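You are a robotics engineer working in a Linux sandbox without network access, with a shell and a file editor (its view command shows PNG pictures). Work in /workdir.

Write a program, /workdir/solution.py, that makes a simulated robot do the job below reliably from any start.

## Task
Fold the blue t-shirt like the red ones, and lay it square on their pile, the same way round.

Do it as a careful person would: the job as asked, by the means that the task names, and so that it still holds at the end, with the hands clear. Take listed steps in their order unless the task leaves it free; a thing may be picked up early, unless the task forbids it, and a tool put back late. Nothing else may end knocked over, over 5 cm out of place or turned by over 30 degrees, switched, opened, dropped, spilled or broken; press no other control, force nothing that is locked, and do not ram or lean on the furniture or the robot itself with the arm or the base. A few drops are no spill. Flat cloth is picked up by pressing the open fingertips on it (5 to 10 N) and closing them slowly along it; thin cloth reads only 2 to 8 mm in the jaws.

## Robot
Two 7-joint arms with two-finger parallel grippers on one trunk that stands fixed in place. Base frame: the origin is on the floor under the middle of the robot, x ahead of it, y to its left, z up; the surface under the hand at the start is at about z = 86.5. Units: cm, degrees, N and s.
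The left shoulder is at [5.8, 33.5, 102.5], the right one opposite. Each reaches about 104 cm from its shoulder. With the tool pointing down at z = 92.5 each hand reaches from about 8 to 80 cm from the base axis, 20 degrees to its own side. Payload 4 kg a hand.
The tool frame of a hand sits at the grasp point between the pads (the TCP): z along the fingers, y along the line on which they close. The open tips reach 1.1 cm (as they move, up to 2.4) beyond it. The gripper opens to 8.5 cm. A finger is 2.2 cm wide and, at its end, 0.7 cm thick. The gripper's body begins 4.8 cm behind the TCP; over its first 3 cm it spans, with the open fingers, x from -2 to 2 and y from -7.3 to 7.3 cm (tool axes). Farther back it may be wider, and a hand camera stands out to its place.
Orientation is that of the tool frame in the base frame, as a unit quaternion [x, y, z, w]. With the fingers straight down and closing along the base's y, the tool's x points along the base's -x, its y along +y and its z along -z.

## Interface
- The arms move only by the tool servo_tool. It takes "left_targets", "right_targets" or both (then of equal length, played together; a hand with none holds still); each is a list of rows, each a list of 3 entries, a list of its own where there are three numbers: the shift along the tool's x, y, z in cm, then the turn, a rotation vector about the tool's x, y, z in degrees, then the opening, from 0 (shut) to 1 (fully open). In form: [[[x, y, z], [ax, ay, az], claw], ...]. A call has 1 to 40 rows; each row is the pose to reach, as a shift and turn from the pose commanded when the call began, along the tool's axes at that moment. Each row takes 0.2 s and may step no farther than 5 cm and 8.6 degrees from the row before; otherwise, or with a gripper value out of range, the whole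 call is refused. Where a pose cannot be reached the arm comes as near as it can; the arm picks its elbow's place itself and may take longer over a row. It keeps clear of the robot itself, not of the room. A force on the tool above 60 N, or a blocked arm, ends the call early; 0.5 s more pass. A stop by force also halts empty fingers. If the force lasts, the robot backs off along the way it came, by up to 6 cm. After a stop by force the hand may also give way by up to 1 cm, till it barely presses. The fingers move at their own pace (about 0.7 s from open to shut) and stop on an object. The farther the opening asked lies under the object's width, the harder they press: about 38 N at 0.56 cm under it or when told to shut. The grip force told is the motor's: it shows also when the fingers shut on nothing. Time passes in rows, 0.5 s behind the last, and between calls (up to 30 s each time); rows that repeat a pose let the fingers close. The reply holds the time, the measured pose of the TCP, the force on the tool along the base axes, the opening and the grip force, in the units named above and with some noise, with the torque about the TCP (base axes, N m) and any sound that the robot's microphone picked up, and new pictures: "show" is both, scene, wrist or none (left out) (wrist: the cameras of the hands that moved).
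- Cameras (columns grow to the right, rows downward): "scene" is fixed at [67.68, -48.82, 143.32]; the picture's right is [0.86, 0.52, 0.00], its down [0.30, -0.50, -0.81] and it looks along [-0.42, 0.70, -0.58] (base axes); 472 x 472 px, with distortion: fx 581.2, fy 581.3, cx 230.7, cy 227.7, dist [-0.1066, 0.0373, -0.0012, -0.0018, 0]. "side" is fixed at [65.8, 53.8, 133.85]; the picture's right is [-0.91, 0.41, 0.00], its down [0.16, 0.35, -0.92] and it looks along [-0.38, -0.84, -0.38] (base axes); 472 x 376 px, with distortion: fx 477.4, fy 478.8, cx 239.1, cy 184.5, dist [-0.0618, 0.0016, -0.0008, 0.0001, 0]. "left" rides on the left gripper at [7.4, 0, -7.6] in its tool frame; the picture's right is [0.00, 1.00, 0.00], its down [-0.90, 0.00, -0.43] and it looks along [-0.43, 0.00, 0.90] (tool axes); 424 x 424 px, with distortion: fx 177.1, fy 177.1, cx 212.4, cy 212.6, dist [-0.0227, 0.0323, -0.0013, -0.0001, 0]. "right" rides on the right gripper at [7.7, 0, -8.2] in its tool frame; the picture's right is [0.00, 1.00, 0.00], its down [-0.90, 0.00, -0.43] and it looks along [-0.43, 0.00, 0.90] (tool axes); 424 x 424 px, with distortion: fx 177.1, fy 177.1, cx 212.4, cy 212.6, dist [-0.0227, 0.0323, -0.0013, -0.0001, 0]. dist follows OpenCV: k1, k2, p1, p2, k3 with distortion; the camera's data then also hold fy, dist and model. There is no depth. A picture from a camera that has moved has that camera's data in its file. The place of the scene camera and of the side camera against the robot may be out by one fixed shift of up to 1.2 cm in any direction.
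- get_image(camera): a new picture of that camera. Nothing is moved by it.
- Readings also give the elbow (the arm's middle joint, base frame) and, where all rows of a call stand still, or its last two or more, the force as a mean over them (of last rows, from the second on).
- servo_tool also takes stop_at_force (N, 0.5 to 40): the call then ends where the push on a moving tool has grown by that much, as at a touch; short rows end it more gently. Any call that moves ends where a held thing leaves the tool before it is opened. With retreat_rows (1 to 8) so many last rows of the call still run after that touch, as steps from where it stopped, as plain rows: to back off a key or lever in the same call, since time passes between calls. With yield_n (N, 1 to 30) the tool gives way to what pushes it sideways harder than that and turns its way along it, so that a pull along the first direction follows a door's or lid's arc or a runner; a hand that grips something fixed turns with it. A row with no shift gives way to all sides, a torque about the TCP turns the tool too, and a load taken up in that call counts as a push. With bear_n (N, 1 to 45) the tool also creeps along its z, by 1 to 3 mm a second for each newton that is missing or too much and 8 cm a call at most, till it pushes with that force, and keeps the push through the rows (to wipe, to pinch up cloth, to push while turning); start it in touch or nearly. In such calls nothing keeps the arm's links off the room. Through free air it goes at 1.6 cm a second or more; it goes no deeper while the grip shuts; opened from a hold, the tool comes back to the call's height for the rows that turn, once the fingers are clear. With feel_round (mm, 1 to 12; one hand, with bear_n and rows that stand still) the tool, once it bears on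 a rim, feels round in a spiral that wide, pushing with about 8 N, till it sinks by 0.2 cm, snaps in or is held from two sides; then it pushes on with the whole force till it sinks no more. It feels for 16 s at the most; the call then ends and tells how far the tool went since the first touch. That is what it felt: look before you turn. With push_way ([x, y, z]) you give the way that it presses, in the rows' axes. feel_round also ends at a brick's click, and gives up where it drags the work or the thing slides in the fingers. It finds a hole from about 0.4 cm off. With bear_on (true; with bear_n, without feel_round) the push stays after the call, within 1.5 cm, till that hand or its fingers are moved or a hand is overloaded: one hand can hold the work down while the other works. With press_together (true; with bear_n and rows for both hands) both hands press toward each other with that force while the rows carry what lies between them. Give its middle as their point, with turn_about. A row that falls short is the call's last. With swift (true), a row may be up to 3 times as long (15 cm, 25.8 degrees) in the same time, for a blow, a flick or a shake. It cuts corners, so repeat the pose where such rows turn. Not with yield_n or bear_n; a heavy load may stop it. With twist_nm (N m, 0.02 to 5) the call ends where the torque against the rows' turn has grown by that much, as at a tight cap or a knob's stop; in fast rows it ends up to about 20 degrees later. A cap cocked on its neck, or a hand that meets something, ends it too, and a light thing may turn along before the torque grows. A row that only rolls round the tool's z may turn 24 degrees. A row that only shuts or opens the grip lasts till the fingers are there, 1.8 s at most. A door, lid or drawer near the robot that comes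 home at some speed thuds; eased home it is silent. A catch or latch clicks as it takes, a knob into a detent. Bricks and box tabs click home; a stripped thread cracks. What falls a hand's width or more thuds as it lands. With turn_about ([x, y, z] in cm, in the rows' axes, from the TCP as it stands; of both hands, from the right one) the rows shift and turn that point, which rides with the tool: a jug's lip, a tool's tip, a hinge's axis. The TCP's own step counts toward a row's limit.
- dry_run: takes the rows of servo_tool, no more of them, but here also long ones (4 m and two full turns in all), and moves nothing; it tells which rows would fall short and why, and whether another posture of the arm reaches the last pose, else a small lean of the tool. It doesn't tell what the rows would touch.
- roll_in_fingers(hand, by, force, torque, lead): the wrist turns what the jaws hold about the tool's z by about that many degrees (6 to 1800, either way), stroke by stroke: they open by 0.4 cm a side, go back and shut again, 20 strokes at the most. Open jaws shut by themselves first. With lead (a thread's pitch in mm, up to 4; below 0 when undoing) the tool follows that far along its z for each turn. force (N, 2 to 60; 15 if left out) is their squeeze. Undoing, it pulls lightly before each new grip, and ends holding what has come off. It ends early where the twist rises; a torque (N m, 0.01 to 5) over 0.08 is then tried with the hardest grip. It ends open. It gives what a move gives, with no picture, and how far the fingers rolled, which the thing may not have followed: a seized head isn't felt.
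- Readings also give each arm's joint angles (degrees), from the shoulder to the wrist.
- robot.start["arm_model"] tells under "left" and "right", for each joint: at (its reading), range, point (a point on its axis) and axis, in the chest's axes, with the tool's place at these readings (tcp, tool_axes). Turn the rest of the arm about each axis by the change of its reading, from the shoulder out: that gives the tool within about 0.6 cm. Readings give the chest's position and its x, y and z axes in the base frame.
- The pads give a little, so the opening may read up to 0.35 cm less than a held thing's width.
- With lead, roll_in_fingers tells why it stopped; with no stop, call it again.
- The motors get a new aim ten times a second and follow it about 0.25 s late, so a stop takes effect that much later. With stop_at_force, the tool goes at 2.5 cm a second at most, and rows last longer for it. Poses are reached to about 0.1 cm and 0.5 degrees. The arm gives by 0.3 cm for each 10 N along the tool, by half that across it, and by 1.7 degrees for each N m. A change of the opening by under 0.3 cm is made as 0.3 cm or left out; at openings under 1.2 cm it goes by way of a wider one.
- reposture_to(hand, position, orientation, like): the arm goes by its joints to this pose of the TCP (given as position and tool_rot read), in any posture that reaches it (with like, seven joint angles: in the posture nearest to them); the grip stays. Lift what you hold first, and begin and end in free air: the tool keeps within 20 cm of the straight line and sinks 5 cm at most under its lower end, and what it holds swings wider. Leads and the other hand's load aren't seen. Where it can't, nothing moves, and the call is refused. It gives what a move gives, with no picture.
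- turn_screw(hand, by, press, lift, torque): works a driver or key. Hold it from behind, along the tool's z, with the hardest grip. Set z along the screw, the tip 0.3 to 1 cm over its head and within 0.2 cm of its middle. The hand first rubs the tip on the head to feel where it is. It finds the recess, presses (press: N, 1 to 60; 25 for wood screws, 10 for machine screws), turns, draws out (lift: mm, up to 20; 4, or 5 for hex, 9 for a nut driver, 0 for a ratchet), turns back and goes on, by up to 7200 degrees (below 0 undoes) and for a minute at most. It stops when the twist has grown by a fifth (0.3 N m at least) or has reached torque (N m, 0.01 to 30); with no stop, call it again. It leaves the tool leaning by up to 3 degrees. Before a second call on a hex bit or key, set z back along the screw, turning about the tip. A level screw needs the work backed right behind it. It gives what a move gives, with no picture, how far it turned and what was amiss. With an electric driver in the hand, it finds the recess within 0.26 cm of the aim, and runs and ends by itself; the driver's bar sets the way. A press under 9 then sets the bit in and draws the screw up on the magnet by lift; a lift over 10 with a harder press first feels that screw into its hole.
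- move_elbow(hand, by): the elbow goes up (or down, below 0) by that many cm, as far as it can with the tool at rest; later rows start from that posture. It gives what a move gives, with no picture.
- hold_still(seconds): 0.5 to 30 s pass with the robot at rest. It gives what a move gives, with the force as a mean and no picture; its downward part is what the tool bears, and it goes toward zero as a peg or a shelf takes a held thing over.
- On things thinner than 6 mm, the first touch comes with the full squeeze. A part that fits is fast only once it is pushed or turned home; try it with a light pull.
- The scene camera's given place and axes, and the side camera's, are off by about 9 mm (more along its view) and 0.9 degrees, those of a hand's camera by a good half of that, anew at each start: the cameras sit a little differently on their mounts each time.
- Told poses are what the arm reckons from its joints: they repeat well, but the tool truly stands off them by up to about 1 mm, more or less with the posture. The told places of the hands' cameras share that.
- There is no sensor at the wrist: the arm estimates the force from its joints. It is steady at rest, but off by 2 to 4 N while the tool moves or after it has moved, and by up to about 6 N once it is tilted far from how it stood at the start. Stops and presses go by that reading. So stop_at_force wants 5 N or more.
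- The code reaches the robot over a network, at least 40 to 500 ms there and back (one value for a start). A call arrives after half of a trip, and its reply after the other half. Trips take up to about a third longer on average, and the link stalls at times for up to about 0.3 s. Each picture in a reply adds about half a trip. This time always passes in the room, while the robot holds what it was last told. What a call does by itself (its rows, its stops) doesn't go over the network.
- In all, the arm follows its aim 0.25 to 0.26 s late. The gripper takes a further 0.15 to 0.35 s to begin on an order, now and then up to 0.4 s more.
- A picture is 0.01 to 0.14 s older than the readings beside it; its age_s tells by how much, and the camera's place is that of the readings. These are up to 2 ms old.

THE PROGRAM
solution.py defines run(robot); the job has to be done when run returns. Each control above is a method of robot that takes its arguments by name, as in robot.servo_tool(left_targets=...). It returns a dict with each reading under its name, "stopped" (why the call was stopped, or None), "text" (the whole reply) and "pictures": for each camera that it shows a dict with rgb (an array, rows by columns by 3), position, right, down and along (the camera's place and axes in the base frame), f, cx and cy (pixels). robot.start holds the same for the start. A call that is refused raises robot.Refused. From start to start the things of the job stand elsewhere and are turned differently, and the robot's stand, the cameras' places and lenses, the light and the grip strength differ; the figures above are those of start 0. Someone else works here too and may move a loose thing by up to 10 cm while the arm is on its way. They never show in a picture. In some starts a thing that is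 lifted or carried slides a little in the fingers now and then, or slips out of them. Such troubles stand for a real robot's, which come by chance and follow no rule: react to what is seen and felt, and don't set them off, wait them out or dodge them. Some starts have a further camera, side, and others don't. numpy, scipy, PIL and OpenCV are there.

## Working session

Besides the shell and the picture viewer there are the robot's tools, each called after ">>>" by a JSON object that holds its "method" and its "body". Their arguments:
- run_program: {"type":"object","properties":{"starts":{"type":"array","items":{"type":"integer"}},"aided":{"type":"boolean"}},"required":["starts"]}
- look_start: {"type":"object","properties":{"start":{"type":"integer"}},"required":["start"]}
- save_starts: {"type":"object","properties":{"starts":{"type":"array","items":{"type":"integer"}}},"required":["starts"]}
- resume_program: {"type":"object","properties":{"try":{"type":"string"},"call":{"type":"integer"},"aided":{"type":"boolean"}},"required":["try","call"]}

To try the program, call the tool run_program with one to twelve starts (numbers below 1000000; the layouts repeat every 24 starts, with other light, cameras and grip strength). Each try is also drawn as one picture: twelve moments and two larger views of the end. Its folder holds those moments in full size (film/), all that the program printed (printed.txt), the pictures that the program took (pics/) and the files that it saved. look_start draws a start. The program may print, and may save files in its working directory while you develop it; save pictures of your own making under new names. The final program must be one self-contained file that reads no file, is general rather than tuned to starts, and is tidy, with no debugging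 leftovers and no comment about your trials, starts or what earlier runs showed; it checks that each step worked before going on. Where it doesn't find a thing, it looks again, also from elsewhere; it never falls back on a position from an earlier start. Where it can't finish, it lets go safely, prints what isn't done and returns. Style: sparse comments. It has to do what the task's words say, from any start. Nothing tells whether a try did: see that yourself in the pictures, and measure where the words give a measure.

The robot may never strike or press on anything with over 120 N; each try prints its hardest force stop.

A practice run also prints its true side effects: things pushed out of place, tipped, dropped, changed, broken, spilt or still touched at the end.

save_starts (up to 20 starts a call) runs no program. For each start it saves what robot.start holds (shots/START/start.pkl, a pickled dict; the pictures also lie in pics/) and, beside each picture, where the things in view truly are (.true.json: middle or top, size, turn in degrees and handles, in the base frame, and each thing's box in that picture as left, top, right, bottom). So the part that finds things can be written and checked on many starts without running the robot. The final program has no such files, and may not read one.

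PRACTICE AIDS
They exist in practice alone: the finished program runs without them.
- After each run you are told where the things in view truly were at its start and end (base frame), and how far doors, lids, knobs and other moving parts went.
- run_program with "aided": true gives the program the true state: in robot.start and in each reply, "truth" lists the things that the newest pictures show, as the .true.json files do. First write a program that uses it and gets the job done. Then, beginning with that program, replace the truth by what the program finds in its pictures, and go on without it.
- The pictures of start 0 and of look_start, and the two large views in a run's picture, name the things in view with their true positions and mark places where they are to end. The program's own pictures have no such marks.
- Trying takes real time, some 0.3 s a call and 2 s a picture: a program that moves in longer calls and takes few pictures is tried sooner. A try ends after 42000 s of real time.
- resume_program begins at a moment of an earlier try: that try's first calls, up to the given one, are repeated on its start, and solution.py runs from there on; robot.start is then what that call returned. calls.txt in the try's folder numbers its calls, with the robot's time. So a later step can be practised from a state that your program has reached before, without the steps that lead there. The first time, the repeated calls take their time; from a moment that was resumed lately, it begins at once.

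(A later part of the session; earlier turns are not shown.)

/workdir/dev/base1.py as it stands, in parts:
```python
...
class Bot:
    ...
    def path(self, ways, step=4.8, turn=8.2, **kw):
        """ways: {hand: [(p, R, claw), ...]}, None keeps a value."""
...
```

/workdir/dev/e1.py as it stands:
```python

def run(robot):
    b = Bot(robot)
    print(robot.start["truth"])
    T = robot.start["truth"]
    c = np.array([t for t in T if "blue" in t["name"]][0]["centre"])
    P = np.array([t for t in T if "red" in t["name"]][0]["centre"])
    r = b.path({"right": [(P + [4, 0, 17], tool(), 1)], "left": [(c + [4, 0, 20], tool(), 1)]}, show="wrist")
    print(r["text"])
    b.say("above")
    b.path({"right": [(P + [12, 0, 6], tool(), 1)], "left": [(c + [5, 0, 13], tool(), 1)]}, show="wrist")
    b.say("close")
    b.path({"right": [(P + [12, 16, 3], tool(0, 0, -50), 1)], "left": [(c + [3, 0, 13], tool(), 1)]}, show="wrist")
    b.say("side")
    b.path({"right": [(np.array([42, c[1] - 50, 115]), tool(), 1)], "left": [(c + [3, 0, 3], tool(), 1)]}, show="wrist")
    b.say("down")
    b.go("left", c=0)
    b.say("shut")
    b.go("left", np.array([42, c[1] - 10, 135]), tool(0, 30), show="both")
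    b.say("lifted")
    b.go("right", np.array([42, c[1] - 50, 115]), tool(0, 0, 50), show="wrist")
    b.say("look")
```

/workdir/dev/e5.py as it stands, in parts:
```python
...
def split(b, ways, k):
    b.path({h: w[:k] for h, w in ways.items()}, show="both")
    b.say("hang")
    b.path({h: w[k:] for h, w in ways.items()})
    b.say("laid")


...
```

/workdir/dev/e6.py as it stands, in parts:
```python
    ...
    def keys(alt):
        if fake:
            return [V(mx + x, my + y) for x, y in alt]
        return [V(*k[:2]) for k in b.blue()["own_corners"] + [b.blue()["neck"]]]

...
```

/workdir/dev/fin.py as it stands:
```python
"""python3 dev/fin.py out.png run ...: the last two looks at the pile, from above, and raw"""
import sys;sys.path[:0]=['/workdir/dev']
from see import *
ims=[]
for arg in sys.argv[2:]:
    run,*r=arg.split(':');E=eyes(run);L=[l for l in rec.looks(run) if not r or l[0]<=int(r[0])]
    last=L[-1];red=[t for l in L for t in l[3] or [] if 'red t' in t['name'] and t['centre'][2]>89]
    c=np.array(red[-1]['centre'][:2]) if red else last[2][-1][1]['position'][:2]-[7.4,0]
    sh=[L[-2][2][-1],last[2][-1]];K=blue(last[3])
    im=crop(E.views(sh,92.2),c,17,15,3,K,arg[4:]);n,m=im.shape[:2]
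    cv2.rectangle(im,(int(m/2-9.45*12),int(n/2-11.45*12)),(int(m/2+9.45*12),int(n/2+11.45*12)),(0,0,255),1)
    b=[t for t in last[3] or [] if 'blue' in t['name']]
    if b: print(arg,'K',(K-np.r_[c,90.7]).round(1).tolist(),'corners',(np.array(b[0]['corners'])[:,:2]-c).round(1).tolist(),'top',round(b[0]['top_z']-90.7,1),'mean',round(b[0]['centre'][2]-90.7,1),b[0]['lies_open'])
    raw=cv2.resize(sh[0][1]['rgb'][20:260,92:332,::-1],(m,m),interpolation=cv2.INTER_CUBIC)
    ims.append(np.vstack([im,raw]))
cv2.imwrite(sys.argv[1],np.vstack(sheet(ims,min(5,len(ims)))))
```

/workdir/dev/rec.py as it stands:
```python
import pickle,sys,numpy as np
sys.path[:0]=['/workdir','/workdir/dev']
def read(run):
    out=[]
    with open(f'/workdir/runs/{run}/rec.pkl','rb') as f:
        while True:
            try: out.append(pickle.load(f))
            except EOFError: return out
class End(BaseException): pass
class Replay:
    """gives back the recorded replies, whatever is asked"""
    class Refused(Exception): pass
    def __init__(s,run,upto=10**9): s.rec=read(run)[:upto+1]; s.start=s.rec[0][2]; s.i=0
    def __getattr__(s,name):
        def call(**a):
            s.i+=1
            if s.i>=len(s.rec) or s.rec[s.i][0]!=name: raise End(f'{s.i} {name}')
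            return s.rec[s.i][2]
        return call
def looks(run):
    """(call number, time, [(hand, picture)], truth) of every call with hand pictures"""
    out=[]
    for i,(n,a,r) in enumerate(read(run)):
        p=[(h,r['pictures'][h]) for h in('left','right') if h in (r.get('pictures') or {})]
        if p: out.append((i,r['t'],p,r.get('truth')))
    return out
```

View /workdir/tmp/a.png

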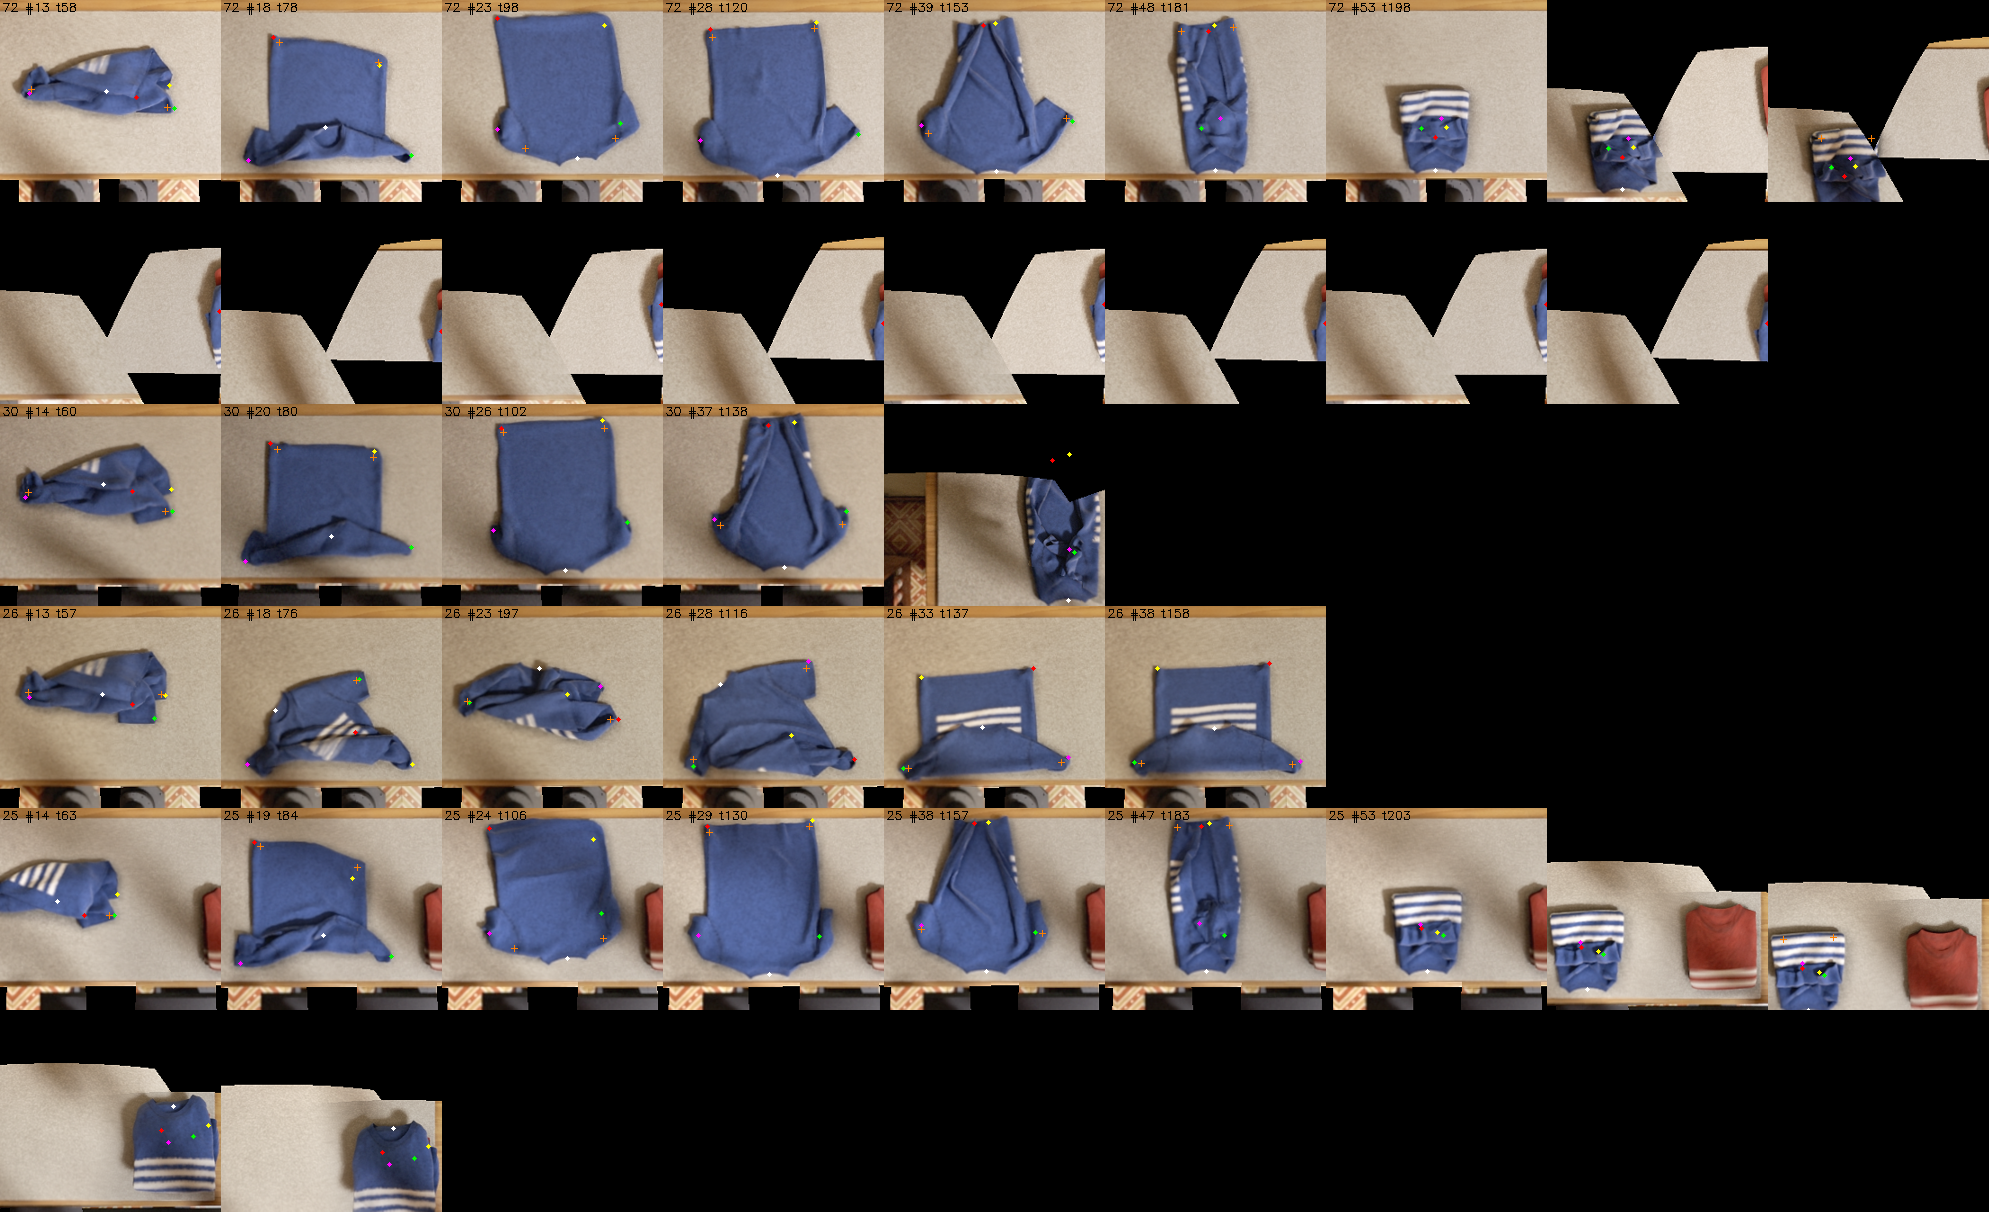

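```bash
cd /workdir; sed -n 38,52p runs/015_start30/log.txt | cut -c1-420; echo; sed -n 52,66p runs/015_start72/log.txt | cut -c1-330; sed -n 50,64p runs/015_start72/calls.txt | cut -c1-120; python3 - <<'E'
import sys;sys.path[:0]=['/workdir/dev']
import rec
R=rec.read('015_start30')
for i,(n,a,r) in enumerate(R):
    if 'short' in r.get('text',''): print(i,r['text'][:700]);print()
print(R[5][2].keys())
print(R[0][2]['arm_model']['left']['range'])
E
```

```text
37 servo_tool t 137.7 real 1491  | l [31.3, 3.91, 125.85] F[2.1, 1.6, 0.4] o8.51 q[39, 7, -25, 62, 17, 104, -58] | r [31.49, -24.1, 125.98] F[-2.7, 0.4, 0.5] o8.51 q[32, -13, 4, 80, 8, 100, -26] 
38 reposture_to t 142.7 real 1506  | l [31.26, 3.92, 125.87] F[2.7, 1.3, 0.4] o8.51 q[95, 6, 43, 64, 8, 102, -50] | r [31.48, -24.11, 125.97] F[-2.5, -0.7, 0.6] o8.51 q[32, -13, 4, 80, 8, 100, -26] 
39 servo_tool t 146.7 real 1541  | l [38.96, 34.84, 118.82] F[0.0, -0.5, -0.1] o8.51 q[102, -9, 94, 79, 9, 100, -6] | r [39.64, 4.74, 91.35] F[-0.9, -1.2, -1.3] o3.87 q[45, 34, -6, 86, 4, 61, -48] 
40 servo_tool t 150.2 real 1628  | l [38.95, 34.84, 118.82] F[0.0, -0.5, -0.1] o8.51 q[102, -9, 94, 79, 9, 100, -6] | r [39.94, 4.83, 89.27] F[-1.1, 0.3, 5.6] o0.4 q[44, 35, -6, 87, 4, 58, -48] 
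41 servo_tool t 153.4 real 1717  | l [38.94, 34.85, 118.82] F[0.2, -0.3, 0.2] o8.51 q[102, -9, 94, 79, 9, 100, -6] | r [40.69, -12.64, 90.73] F[1.2, -1.4, 0.6] o0.35 q[-31, 35, -39, 120, -40, 39, 34] 
42 servo_tool t 155.7 real 1765  | l [38.95, 34.87, 118.81] F[1.2, -0.2, 0.0] o8.51 q[102, -9, 94, 79, 9, 100, -6] | r [40.84, -14.86, 101.84] F[-0.4, -2.6, -1.9] o2.97 q[-36, 20, -39, 111, -38, 61, 23] 
43 reposture_to t 161.4 real 1787  | l [38.97, 34.83, 118.77] F[0.6, -0.3, 0.8] o8.51 q[-8, 3, -5, 77, 0, 100, 3] | r [40.83, -14.81, 101.81] F[1.0, 0.6, -0.5] o2.97 q[-36, 20, -39, 111, -38, 61, 24] 
44 servo_tool t 163.8 real 1799  | l [38.99, 21.76, 118.9] F[0.4, 0.2, 0.9] o8.51 q[6, 6, -15, 74, 2, 100, -21] | r [40.37, -29.43, 91.53] F[-2.2, 0.8, 0.4] o3.87 q[-16, 17, -27, 115, 10, 50, -15] 
45 servo_tool t 166.8 real 1870  | l [38.98, 21.78, 118.91] F[0.2, 0.3, 0.5] o8.51 q[6, 6, -15, 74, 2, 100, -21] | r [40.29, -29.32, 89.19] F[-3.6, 1.3, 9.1] o0.53 q[-17, 20, -28, 118, 13, 45, -18] 
46 servo_tool t 169.5 real 1927  | l [38.98, 21.76, 118.9] F[0.5, -0.6, 0.5] o8.51 q[6, 6, -15, 74, 2, 100, -21] | r [39.32, -12.55, 90.76] F[-4.4, -0.6, -2.2] o0.44 q[41, 46, -20, 86, 37, 93, -71] 
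47 servo_tool t 172.0 real 1971  | l [38.99, 21.77, 118.9] F[0.7, -0.2, 0.6] o8.51 q[6, 6, -15, 74, 2, 100, -21] | r [39.21, -10.46, 98.36] F[-3.6, -0.6, -1.0] o2.97 q[42, 42, -22, 78, 36, 104, -66] SHORT ; short by 3.5 cm and 0.0 degrees) right joints allow a turn about the tool's z of: [140.0, -250.0] chest position: [0.01, 0.01, 102.49] chest axes: [[1.0, 0.0, 0.0], [0.0, 1.0, 0.0], [0.0, 0.0, 1.0]]
48 servo_tool t 173.7 real 1981  | l [38.89, 21.46, 119.04] F[1.0, -0.2, 0.3] o8.51 q[6, 6, -15, 74, 2, 100, -21] | r [38.07, -12.43, 102.3] F[-2.1, 1.9, -0.2] o8.51 q[39, 32, -23, 83, 33, 101, -64] SHORT t the tool's z of: [200.0, -150.0] right joints allow a turn about the tool's z of: [120.0, -260.0] chest position: [0.01, 0.01, 102.49] chest axes: [[1.0, 0.0, 0.0], [0.0, 1.0, 0.0], [0.0, 0.0, 1.0]]
49 servo_tool t 176.3 real 1988  | l [38.88, 21.47, 119.04] F[1.0, 0.1, 0.5] o3.85 q[6, 6, -15, 74, 2, 100, -22] | r [38.07, -12.42, 102.29] F[-2.2, 1.9, -0.1] o3.81 q[39, 32, -23, 83, 33, 101, -64] 
50 servo_tool t 177.9 real 1992  | l [38.88, 21.47, 119.04] F[1.0, 0.1, 0.5] o3.85 q[6, 6, -15, 74, 2, 100, -22] | r [38.07, -12.42, 102.28] F[-2.1, 1.8, -0.1] o3.81 q[39, 32, -23, 83, 33, 101, -64] 

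51 servo_tool t 193.3 real 2344  | l [45.15, -2.4, 91.15] F[2.0, -2.3, 2.4] o0.32 q[80, 32, 21, 113, 63, 34, -120] | r [46.84, -16.97, 91.55] F[1.8, 2.2, 2.0] o0.36 q[38, 14, 11, 127, 31, 15, -51] 
52 servo_tool t 196.1 real 2398  | l [43.08, -2.5, 102.24] F[1.6, -1.0, -0.7] o2.99 q[79, 20, 16, 106, 51, 49, -101] | r [45.55, -17.06, 103.09] F[1.6, 2.6, 0.0] o2.95 q[35, 1, 5, 115, 18, 39, -36] 
53 servo_tool t 198.3 real 2410  | l [41.03, 3.98, 125.82] F[2.3, 0.1, -0.9] o8.53 q[46, 15, -1, 52, 12, 103, -44] | r [41.12, -23.88, 125.92] F[-0.1, -0.4, -0.8] o8.53 q[30, -2, 11, 70, 5, 96, -17] 
54 servo_tool t 202.1 real 2423  | l [38.97, 20.0, 119.08] F[0.0, -0.7, -0.1] o8.53 q[27, 6, 6, 73, 0, 101, -21] | r [50.04, -58.69, 113.2] F[0.8, -1.0, 1.5] o8.53 q[-12, 26, 37, 61, -19, 94, 43] 
55 servo_tool t 204.1 real 2430  | l [39.05, 20.03, 118.99] F[0.7, -1.2, 0.6] o8.53 q[26, 6, 6, 74, -1, 100, -20] | r [60.3, -58.54, 112.92] F[-0.2, 0.9, 3.7] o8.53 q[-16, 44, 34, 28, -24, 108, 33] 
56 reposture_to t 208.6 real 2445  | l [39.04, 20.02, 118.98] F[0.4, -1.4, 0.5] o8.53 q[26, 6, 6, 74, -1, 100, -20] | r [60.25, -58.52, 112.94] F[-0.8, 0.4, 2.9] o8.53 q[-23, 43, 8, 28, -5, 106, 27] 
57 servo_tool t 212.4 real 2463  | l [55.69, -1.34, 91.89] F[0.4, 1.4, -0.5] o4.72 q[3, 41, -21, 91, -41, 41, 100] | r [55.8, -16.96, 91.92] F[0.3, 1.3, 2.6] o4.72 q[29, 36, 20, 82, -13, 65, -94] 
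58 servo_tool t 215.5 real 2568  | l [55.62, -1.43, 89.91] F[-0.1, 1.3, 6.3] o0.72 q[2, 43, -23, 93, -43, 38, 102] | r [55.8, -17.02, 89.74] F[-0.8, 1.5, 9.6] o0.72 q[29, 37, 19, 84, -14, 61, -93] 
59 servo_tool t 223.2 real 2828  | l [63.02, -49.51, 111.45] F[2.5, -0.6, -2.3] o0.68 q[45, 70, -33, 29, -23, 4, 76] | r [63.57, -65.51, 114.13] F[-1.5, 2.9, 0.0] o0.68 q[-28, 43, 23, 29, -27, 96, -48] 
60 servo_tool t 227.4 real 3001  | l [44.9, -50.45, 93.33] F[2.1, 0.4, -0.5] o0.68 q[74, 65, 20, 40, -12, 27, 19] | r [45.24, -65.95, 94.08] F[2.6, 1.3, 2.6] o0.68 q[-39, 24, 18, 103, -41, 47, -4] 
61 servo_tool t 231.5 real 3088  | l [42.65, -50.55, 105.38] F[2.3, 0.3, -1.3] o3.82 q[76, 59, 23, 32, -9, 40, 16] | r [43.2, -66.04, 106.05] F[2.7, 2.7, 3.3] o3.89 q[-38, 16, 22, 92, -31, 64, -15] 
62 servo_tool t 236.6 real 3104  | l [38.9, 19.95, 119.03] F[-0.1, 0.4, 0.8] o3.82 q[69, 8, 58, 75, -7, 101, -13] | r [50.2, -58.53, 112.93] F[1.2, -0.3, 1.9] o8.5 q[-27, 24, 8, 61, -6, 91, 34] 
63 servo_tool t 238.5 real 3112  | l [38.98, 20.0, 119.05] F[-0.8, -0.2, 1.4] o3.82 q[69, 8, 58, 75, -7, 101, -12] | r [60.31, -58.47, 112.9] F[-1.7, 0.8, 0.9] o8.5 q[-23, 43, 8, 27, -5, 107, 27] 
64 reposture_to t 242.7 real 3129  | l [39.03, 19.92, 119.09] F[0.9, 0.2, -0.9] o3.82 q[36, 6, 17, 74, -2, 101, -19] | r [60.35, -58.47, 112.97] F[-1.3, 0.4, 0.6] o8.5 q[-23, 43, 8, 27, -5, 107, 27] 
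65 servo_tool t 247.8 real 3185  | l [39.04, 19.92, 119.07] F[-0.5, 0.7, -1.0] o3.82 q[36, 6, 17, 74, -2, 101, -19] | r [43.52, -58.47, 102.52] F[3.3, -0.4, 0.6] o8.5 q[-29, 21, 8, 85, -3, 74, 37] 
50 188.8 s servo_tool
51 193.3 s servo_tool
52 196.1 s servo_tool
53 198.3 s servo_tool
54 202.1 s servo_tool
55 204.1 s servo_tool
56 208.6 s reposture_to
57 212.4 s servo_tool
58 215.5 s servo_tool
59 223.2 s servo_tool
60 227.4 s servo_tool
61 231.5 s servo_tool
62 236.6 s servo_tool
63 238.5 s servo_tool
64 242.7 s reposture_to
47 t: 172.0
left_position: [38.99, 21.77, 118.9]
left_tool_rot: [1.0, 0.002, 0.0, -0.002]
left_wrist_force: [0.7, -0.2, 0.6]
left_torque: [0.05, 0.16, 0.1]
left_opening: 8.51
left_grip_force: 0.0
left_joint angles: [5.8, 6.0, -15.0, 74.1, 1.7, 100.2, -20.6]
left_elbow: [10.31, 33.11, 144.29]
right_position: [39.21, -10.46, 98.36]
right_tool_rot: [0.924, 0.012, 0.017, 0.382]
right_wrist_force: [-3.6, -0.6, -1.0]
right_torque: [0.05, -0.29, 0.53]
right_opening: 2.97
right_grip_force: 0.1
right_joint angles: [42.3, 41.7, -21.6, 77.5, 35.5, 104.4, -66.5]
right_elbow: [26.99, -14.7, 134.01]
right hand out of reach, approached as far as the arm can: row 6 (row 6: the arm would meet the other arm; sho

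48 t: 173.7
left_position: [38.89, 21.46, 119.04]
left_tool_rot: [1.0, 0.002, 0.0, -0.002]
left_wrist_force: [1.0, -0.2, 0.3]
left_torque: [0.07, 0.2, 0.04]
left_opening: 8.51
left_grip_force: 0.1
left_joint angles: [6.2, 6.0, -15.2, 73.9, 1.7, 100.4, -21.2]
left_elbow: [10.31, 33.11, 144.29]
left hand out of reach, approached as far as the arm can: row 2 (row 2: the arm would meet the other arm; short by 2.6 cm and 2.0 degrees)
right_position: [38.07, -12.43, 102.3]
right_tool_rot: [0.943, 0.012, 0.033, 0.33]
right_wrist_force: [-2.1, 1.9, -0.2]
right_torque: [-0.08, -0.07, 0.32]
right_opening: 8.51
right_grip_force: 0.1
right_joint angles: [38.7, 32.1, -23.3, 82.9, 33.2, 101.0, -64.4]
right_e

dict_keys(['stopped', 'text', 't', 'left_position', 'left_tool_rot', 'left_wrist_force', 'left_torque', 'left_opening', 'left_grip_force', 'left_joint angles', 'left_elbow', 'right_position', 'right_tool_rot', 'right_wrist_force', 'right_torque', 'right_opening', 'right_grip_force', 'right_joint angles', 'right_elbow', "left joints allow a turn about the tool's z of", "right joints allow a turn about the tool's z of", 'chest position', 'chest axes', 'truth', 'pictures'])
[[-175.0, 175.0], [-126.0, 126.0], [-175.0, 175.0], [2.0, 145.0], [-175.0, 175.0], [-117.0, 117.0], [-175.0, 175.0]]
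```

```bash
cd /workdir; ls runs/015_start25 runs/015_start25/film; python3 dev/fin.py tmp/a.png 015_start25 015_start72:63 015_start72
```

```text
runs/015_start25:
calls.txt
film
film.png
fix.npy
log.txt
pics
printed.txt
rec.pkl
solution.py

runs/015_start25/film:
00_0s.png
01_22s.png
02_34s.png
03_56s.png
04_71s.png
05_91s.png
06_106s.png
07_129s.png
08_145s.png
09_176s.png
10_198s.png
11_238s.png
015_start25 K [[5.4, 4.1, 0.3], [7.0, -8.8, 1.2], [3.8, -4.8, 1.7], [2.1, 2.1, 1.2], [12.1, 0.8, -1.1]] corners [[-9.7, 9.6], [-9.7, -9.1], [12.4, -5.9], [11.4, 8.8]] top 3.7 mean 1.3 0.3
015_start72:63 K [[-2.2, 9.2, 0.9], [-2.6, -10.4, 0.9], [-4.8, 2.6, 0.8], [-6.2, -2.5, 1.1], [3.7, 1.1, 0.2]] corners [[-17.5, 8.7], [-15.9, -9.3], [4.6, -7.2], [3.8, 9.2]] top 3.7 mean 0.3 0.29
015_start72 K [[-1.8, 9.2, 1.0], [-2.5, -10.4, 0.8], [-4.7, 2.7, 0.8], [-6.0, -2.4, 1.2], [4.0, 1.0, 0.2]] corners [[-17.4, 8.8], [-15.7, -9.1], [4.9, -7.1], [4.1, 9.1]] top 3.6 mean 0.4 0.29
```

View /workdir/tmp/a.png

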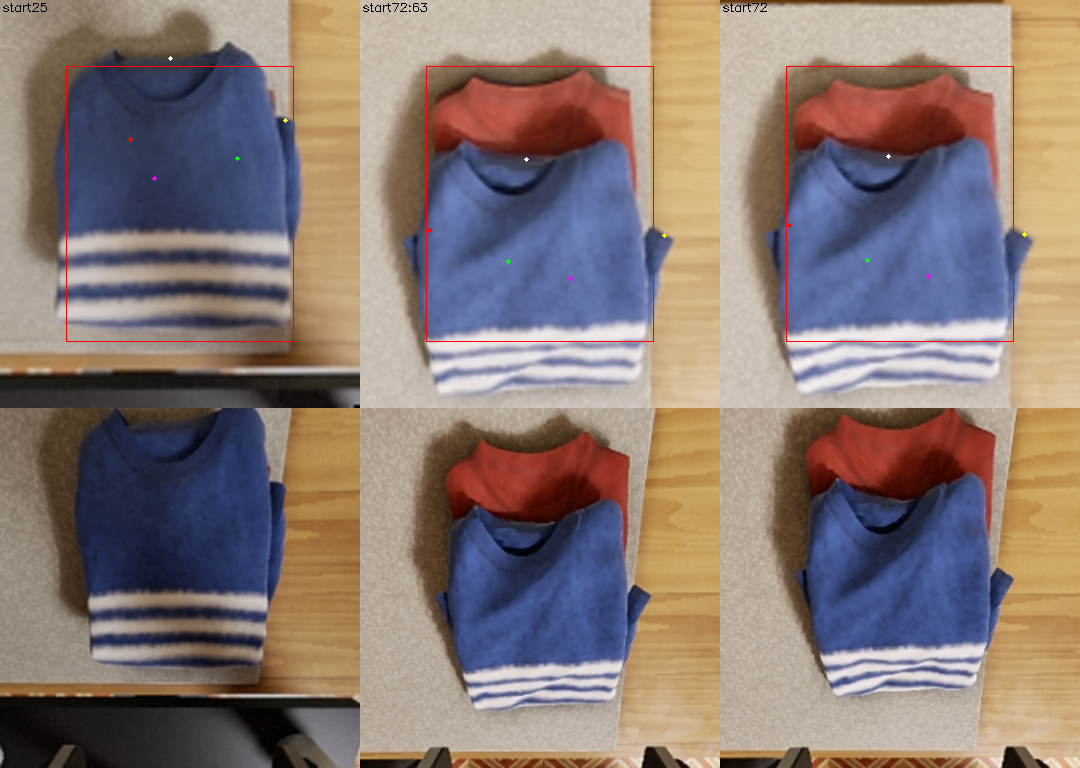

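```bash
cd /workdir; python3 - <<'E'
import sys,glob,os,re;sys.path[:0]=['/workdir/dev']
import rec
for f in sorted(glob.glob('runs/*/rec.pkl')):
    run=f.split('/')[1]
    R=rec.read(run)
    for i,(n,a,r) in enumerate(R):
        m=[l for l in r.get('text','').split('\n') if 'short' in l or 'reach' in l]
        if m or r.get('stopped'): print(run,i,n,'rows',len(a.get('left_targets') or a.get('right_targets') or []),'dt %.1f'%(r['t']-R[i-1][2]['t']),r.get('stopped'),[x[:170] for x in m])
E
```

```text
010_start24 6 servo_tool rows 17 dt 4.9 stopped in row 17 (right hand): the arm was blocked (hand on the other arm); the commanded pose is now the measured one []
011_start10 67 servo_tool rows 29 dt 6.5 None ['left hand out of reach, approached as far as the arm can: row 26 (row 26: joint 1 at its end (1 is at the shoulder); short by 3.2 cm and 1.0 degrees)']
011_start10 68 servo_tool rows 9 dt 2.0 None ['left hand out of reach, approached as far as the arm can: row 3 (row 3: joint 1 at its end (1 is at the shoulder); short by 0.5 cm and 0.0 degrees)']
011_start24 49 servo_tool rows 14 dt 5.0 stopped in row 14 (left hand): the arm was blocked; the commanded pose is now the measured one []
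011_start24 54 servo_tool rows 37 dt 6.9 None ['right hand out of reach, approached as far as the arm can: row 30 (row 30: joint 1 at its end (1 is at the shoulder); short by 3.4 cm and 1.0 degrees)']
011_start24 55 servo_tool rows 9 dt 1.9 None ['right hand out of reach, approached as far as the arm can: row 3 (row 3: joint 1 at its end (1 is at the shoulder); short by 0.5 cm and 0.0 degrees)']
011_start24 57 servo_tool rows 12 dt 4.0 None ['right hand out of reach, approached as far as the arm can: row 7 (row 7: joint 1 at its end (1 is at the shoulder); short by 2.7 cm and 2.0 degrees)']
011_start24 62 servo_tool rows 30 dt 5.8 None ['right hand out of reach, approached as far as the arm can: row 23 (row 23: joint 1 at its end (1 is at the shoulder); short by 4.1 cm and 1.0 degrees)']
011_start24 63 servo_tool rows 9 dt 1.9 None ['right hand out of reach, approached as far as the arm can: row 3 (row 3: joint 1 at its end (1 is at the shoulder); short by 0.5 cm and 0.0 degrees)']
011_start24 67 servo_tool rows 31 dt 2.0 stopped in row 7 (right hand): the held thing left the tool; the commanded pose is now the measured one []
011_start24 72 servo_tool rows 30 dt 5.7 None ['right hand out of reach, approached as far as the arm can: row 23 (row 23: joint 1 at its end (1 is at the shoulder); short by 3.8 cm and 1.0 degrees)']
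011_start24 73 servo_tool rows 9 dt 2.1 None ['right hand out of reach, approached as far as the arm can: row 4 (row 4: joint 1 at its end (1 is at the shoulder); short by 1.0 cm and 0.0 degrees)']
011_start24 75 servo_tool rows 11 dt 3.6 None ['right hand out of reach, approached as far as the arm can: row 6 (row 6: joint 1 at its end (1 is at the shoulder); short by 0.6 cm and 1.0 degrees)']
011_start24 80 servo_tool rows 33 dt 2.2 None ['right hand out of reach, approached as far as the arm can: row 7 (row 7: joint 1 at its end (1 is at the shoulder); short by 3.0 cm and 8.0 degrees)']
011_start24 81 servo_tool rows 9 dt 1.9 None ['right hand out of reach, approached as far as the arm can: row 3 (row 3: joint 1 at its end (1 is at the shoulder); short by 0.5 cm and 0.0 degrees)']
011_start24 83 servo_tool rows 11 dt 3.9 None ['right hand out of reach, approached as far as the arm can: row 8 (row 8: joint 1 at its end (1 is at the shoulder); short by 3.5 cm and 4.0 degrees)']
011_start24 88 servo_tool rows 32 dt 1.9 None ['right hand out of reach, approached as far as the arm can: row 5 (row 5: joint 1 at its end (1 is at the shoulder); short by 2.2 cm and 4.0 degrees)']
011_start24 89 servo_tool rows 9 dt 1.9 None ['right hand out of reach, approached as far as the arm can: row 4 (row 4: joint 1 at its end (1 is at the shoulder); short by 0.9 cm and 1.0 degrees)']
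011_start24 93 servo_tool rows 30 dt 5.4 None ['right hand out of reach, approached as far as the arm can: row 23 (row 23: joint 1 at its end (1 is at the shoulder); short by 3.6 cm and 1.0 degrees)']
011_start24 94 servo_tool rows 9 dt 2.0 None ['right hand out of reach, approached as far as the arm can: row 3 (row 3: joint 1 at its end (1 is at the shoulder); short by 0.4 cm and 0.0 degrees)']
015_start30 47 servo_tool rows 6 dt 2.5 None ['right hand out of reach, approached as far as the arm can: row 6 (row 6: the arm would meet the other arm; short by 3.5 cm and 0.0 degrees)']
015_start30 48 servo_tool rows 8 dt 1.7 None ['left hand out of reach, approached as far as the arm can: row 2 (row 2: the arm would meet the other arm; short by 2.6 cm and 2.0 degrees)']
```

```bash
cd /workdir; cp -r src tmp/src_015; cat tmp/e1.py; cat tmp/e2.py; cat dev/tips.py
```

```text
import sys;sys.path[:0]=['/workdir','/workdir/dev']
from solution import *
import rec,see
ims=[]
for run in '010_start10 010_start22 010_start24 010_start47 011_start10 011_start22 011_start24 011_start27 013_start25 013_start26 013_start30 013_start72'.split():
    E=see.eyes(run)
    for i,t,p,truth in rec.looks(run):
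        if 50<t<66 and len(p)==2:
            V=E.views(p,87.0);c=Cloth(V);K=see.blue(truth)
            h=Job.choose_hold(c,Flat(c),'corner')
            ims.append(see.crop(V,c.centre,17,28,1.5,K,run,[g[0] for g in h[1]] if h else []));break
cv2.imwrite('tmp/a.png',np.vstack(see.sheet(ims,4)))
import sys;sys.path[:0]=['/workdir','/workdir/dev']
from solution import *
import rec,see,time
ims=[]
for run,ts in (('014_start30',(59,80,103,127)),('013_start30',(84,)),('013_start26',(76,)),('013_start25',(85,)),('011_start10',(78,))):
    E=see.eyes(run)
    for i,t,p,truth in rec.looks(run):
        if any(abs(t-x)<1.1 for x in ts) and len(p)==2:
            V=E.views(p,87.0);c=Cloth(V);K=see.blue(truth)
            d=Doubled(c)
            ims.append(see.crop(V,c.centre,26,30,1.5,K,f'{run} A{area(c.mask):.0f} e{d.error:.0f}',[c.corner(tip,out,6) for tip,out in d.cuffs]))
cv2.imwrite('tmp/a.png',np.vstack(see.sheet(ims,4)))
"""python3 dev/tips.py run first last : fingertips, leans and truth per call"""
import sys;sys.path[:0]=['/workdir','/workdir/dev']
from solution import *
import rec,see
R=rec.read(sys.argv[1])
for i in range(int(sys.argv[2]),min(int(sys.argv[3])+1,len(R))):
    n,a,r=R[i];s=f'{i} t{r["t"]:.0f} '
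    for h in HANDS:
        if h+'_targets' in a:
            A=Rotation.from_quat(r[h+'_tool_rot']).as_matrix();y,l=yaw_and_lean(A)
            s+=f'| {h[0]} {(r[h+"_position"]+TIP*A[:,2]-[0,0,TABLE]).round(1).tolist()} yaw{y:.0f} lean{l.round().tolist()} o{r[h+"_opening"]} '
    K=see.blue(r.get('truth'))
    if K is not None and r.get('pictures'): s+='\n     K '+str((K-[0,0,TABLE]).round(1).tolist())
    print(s)
```

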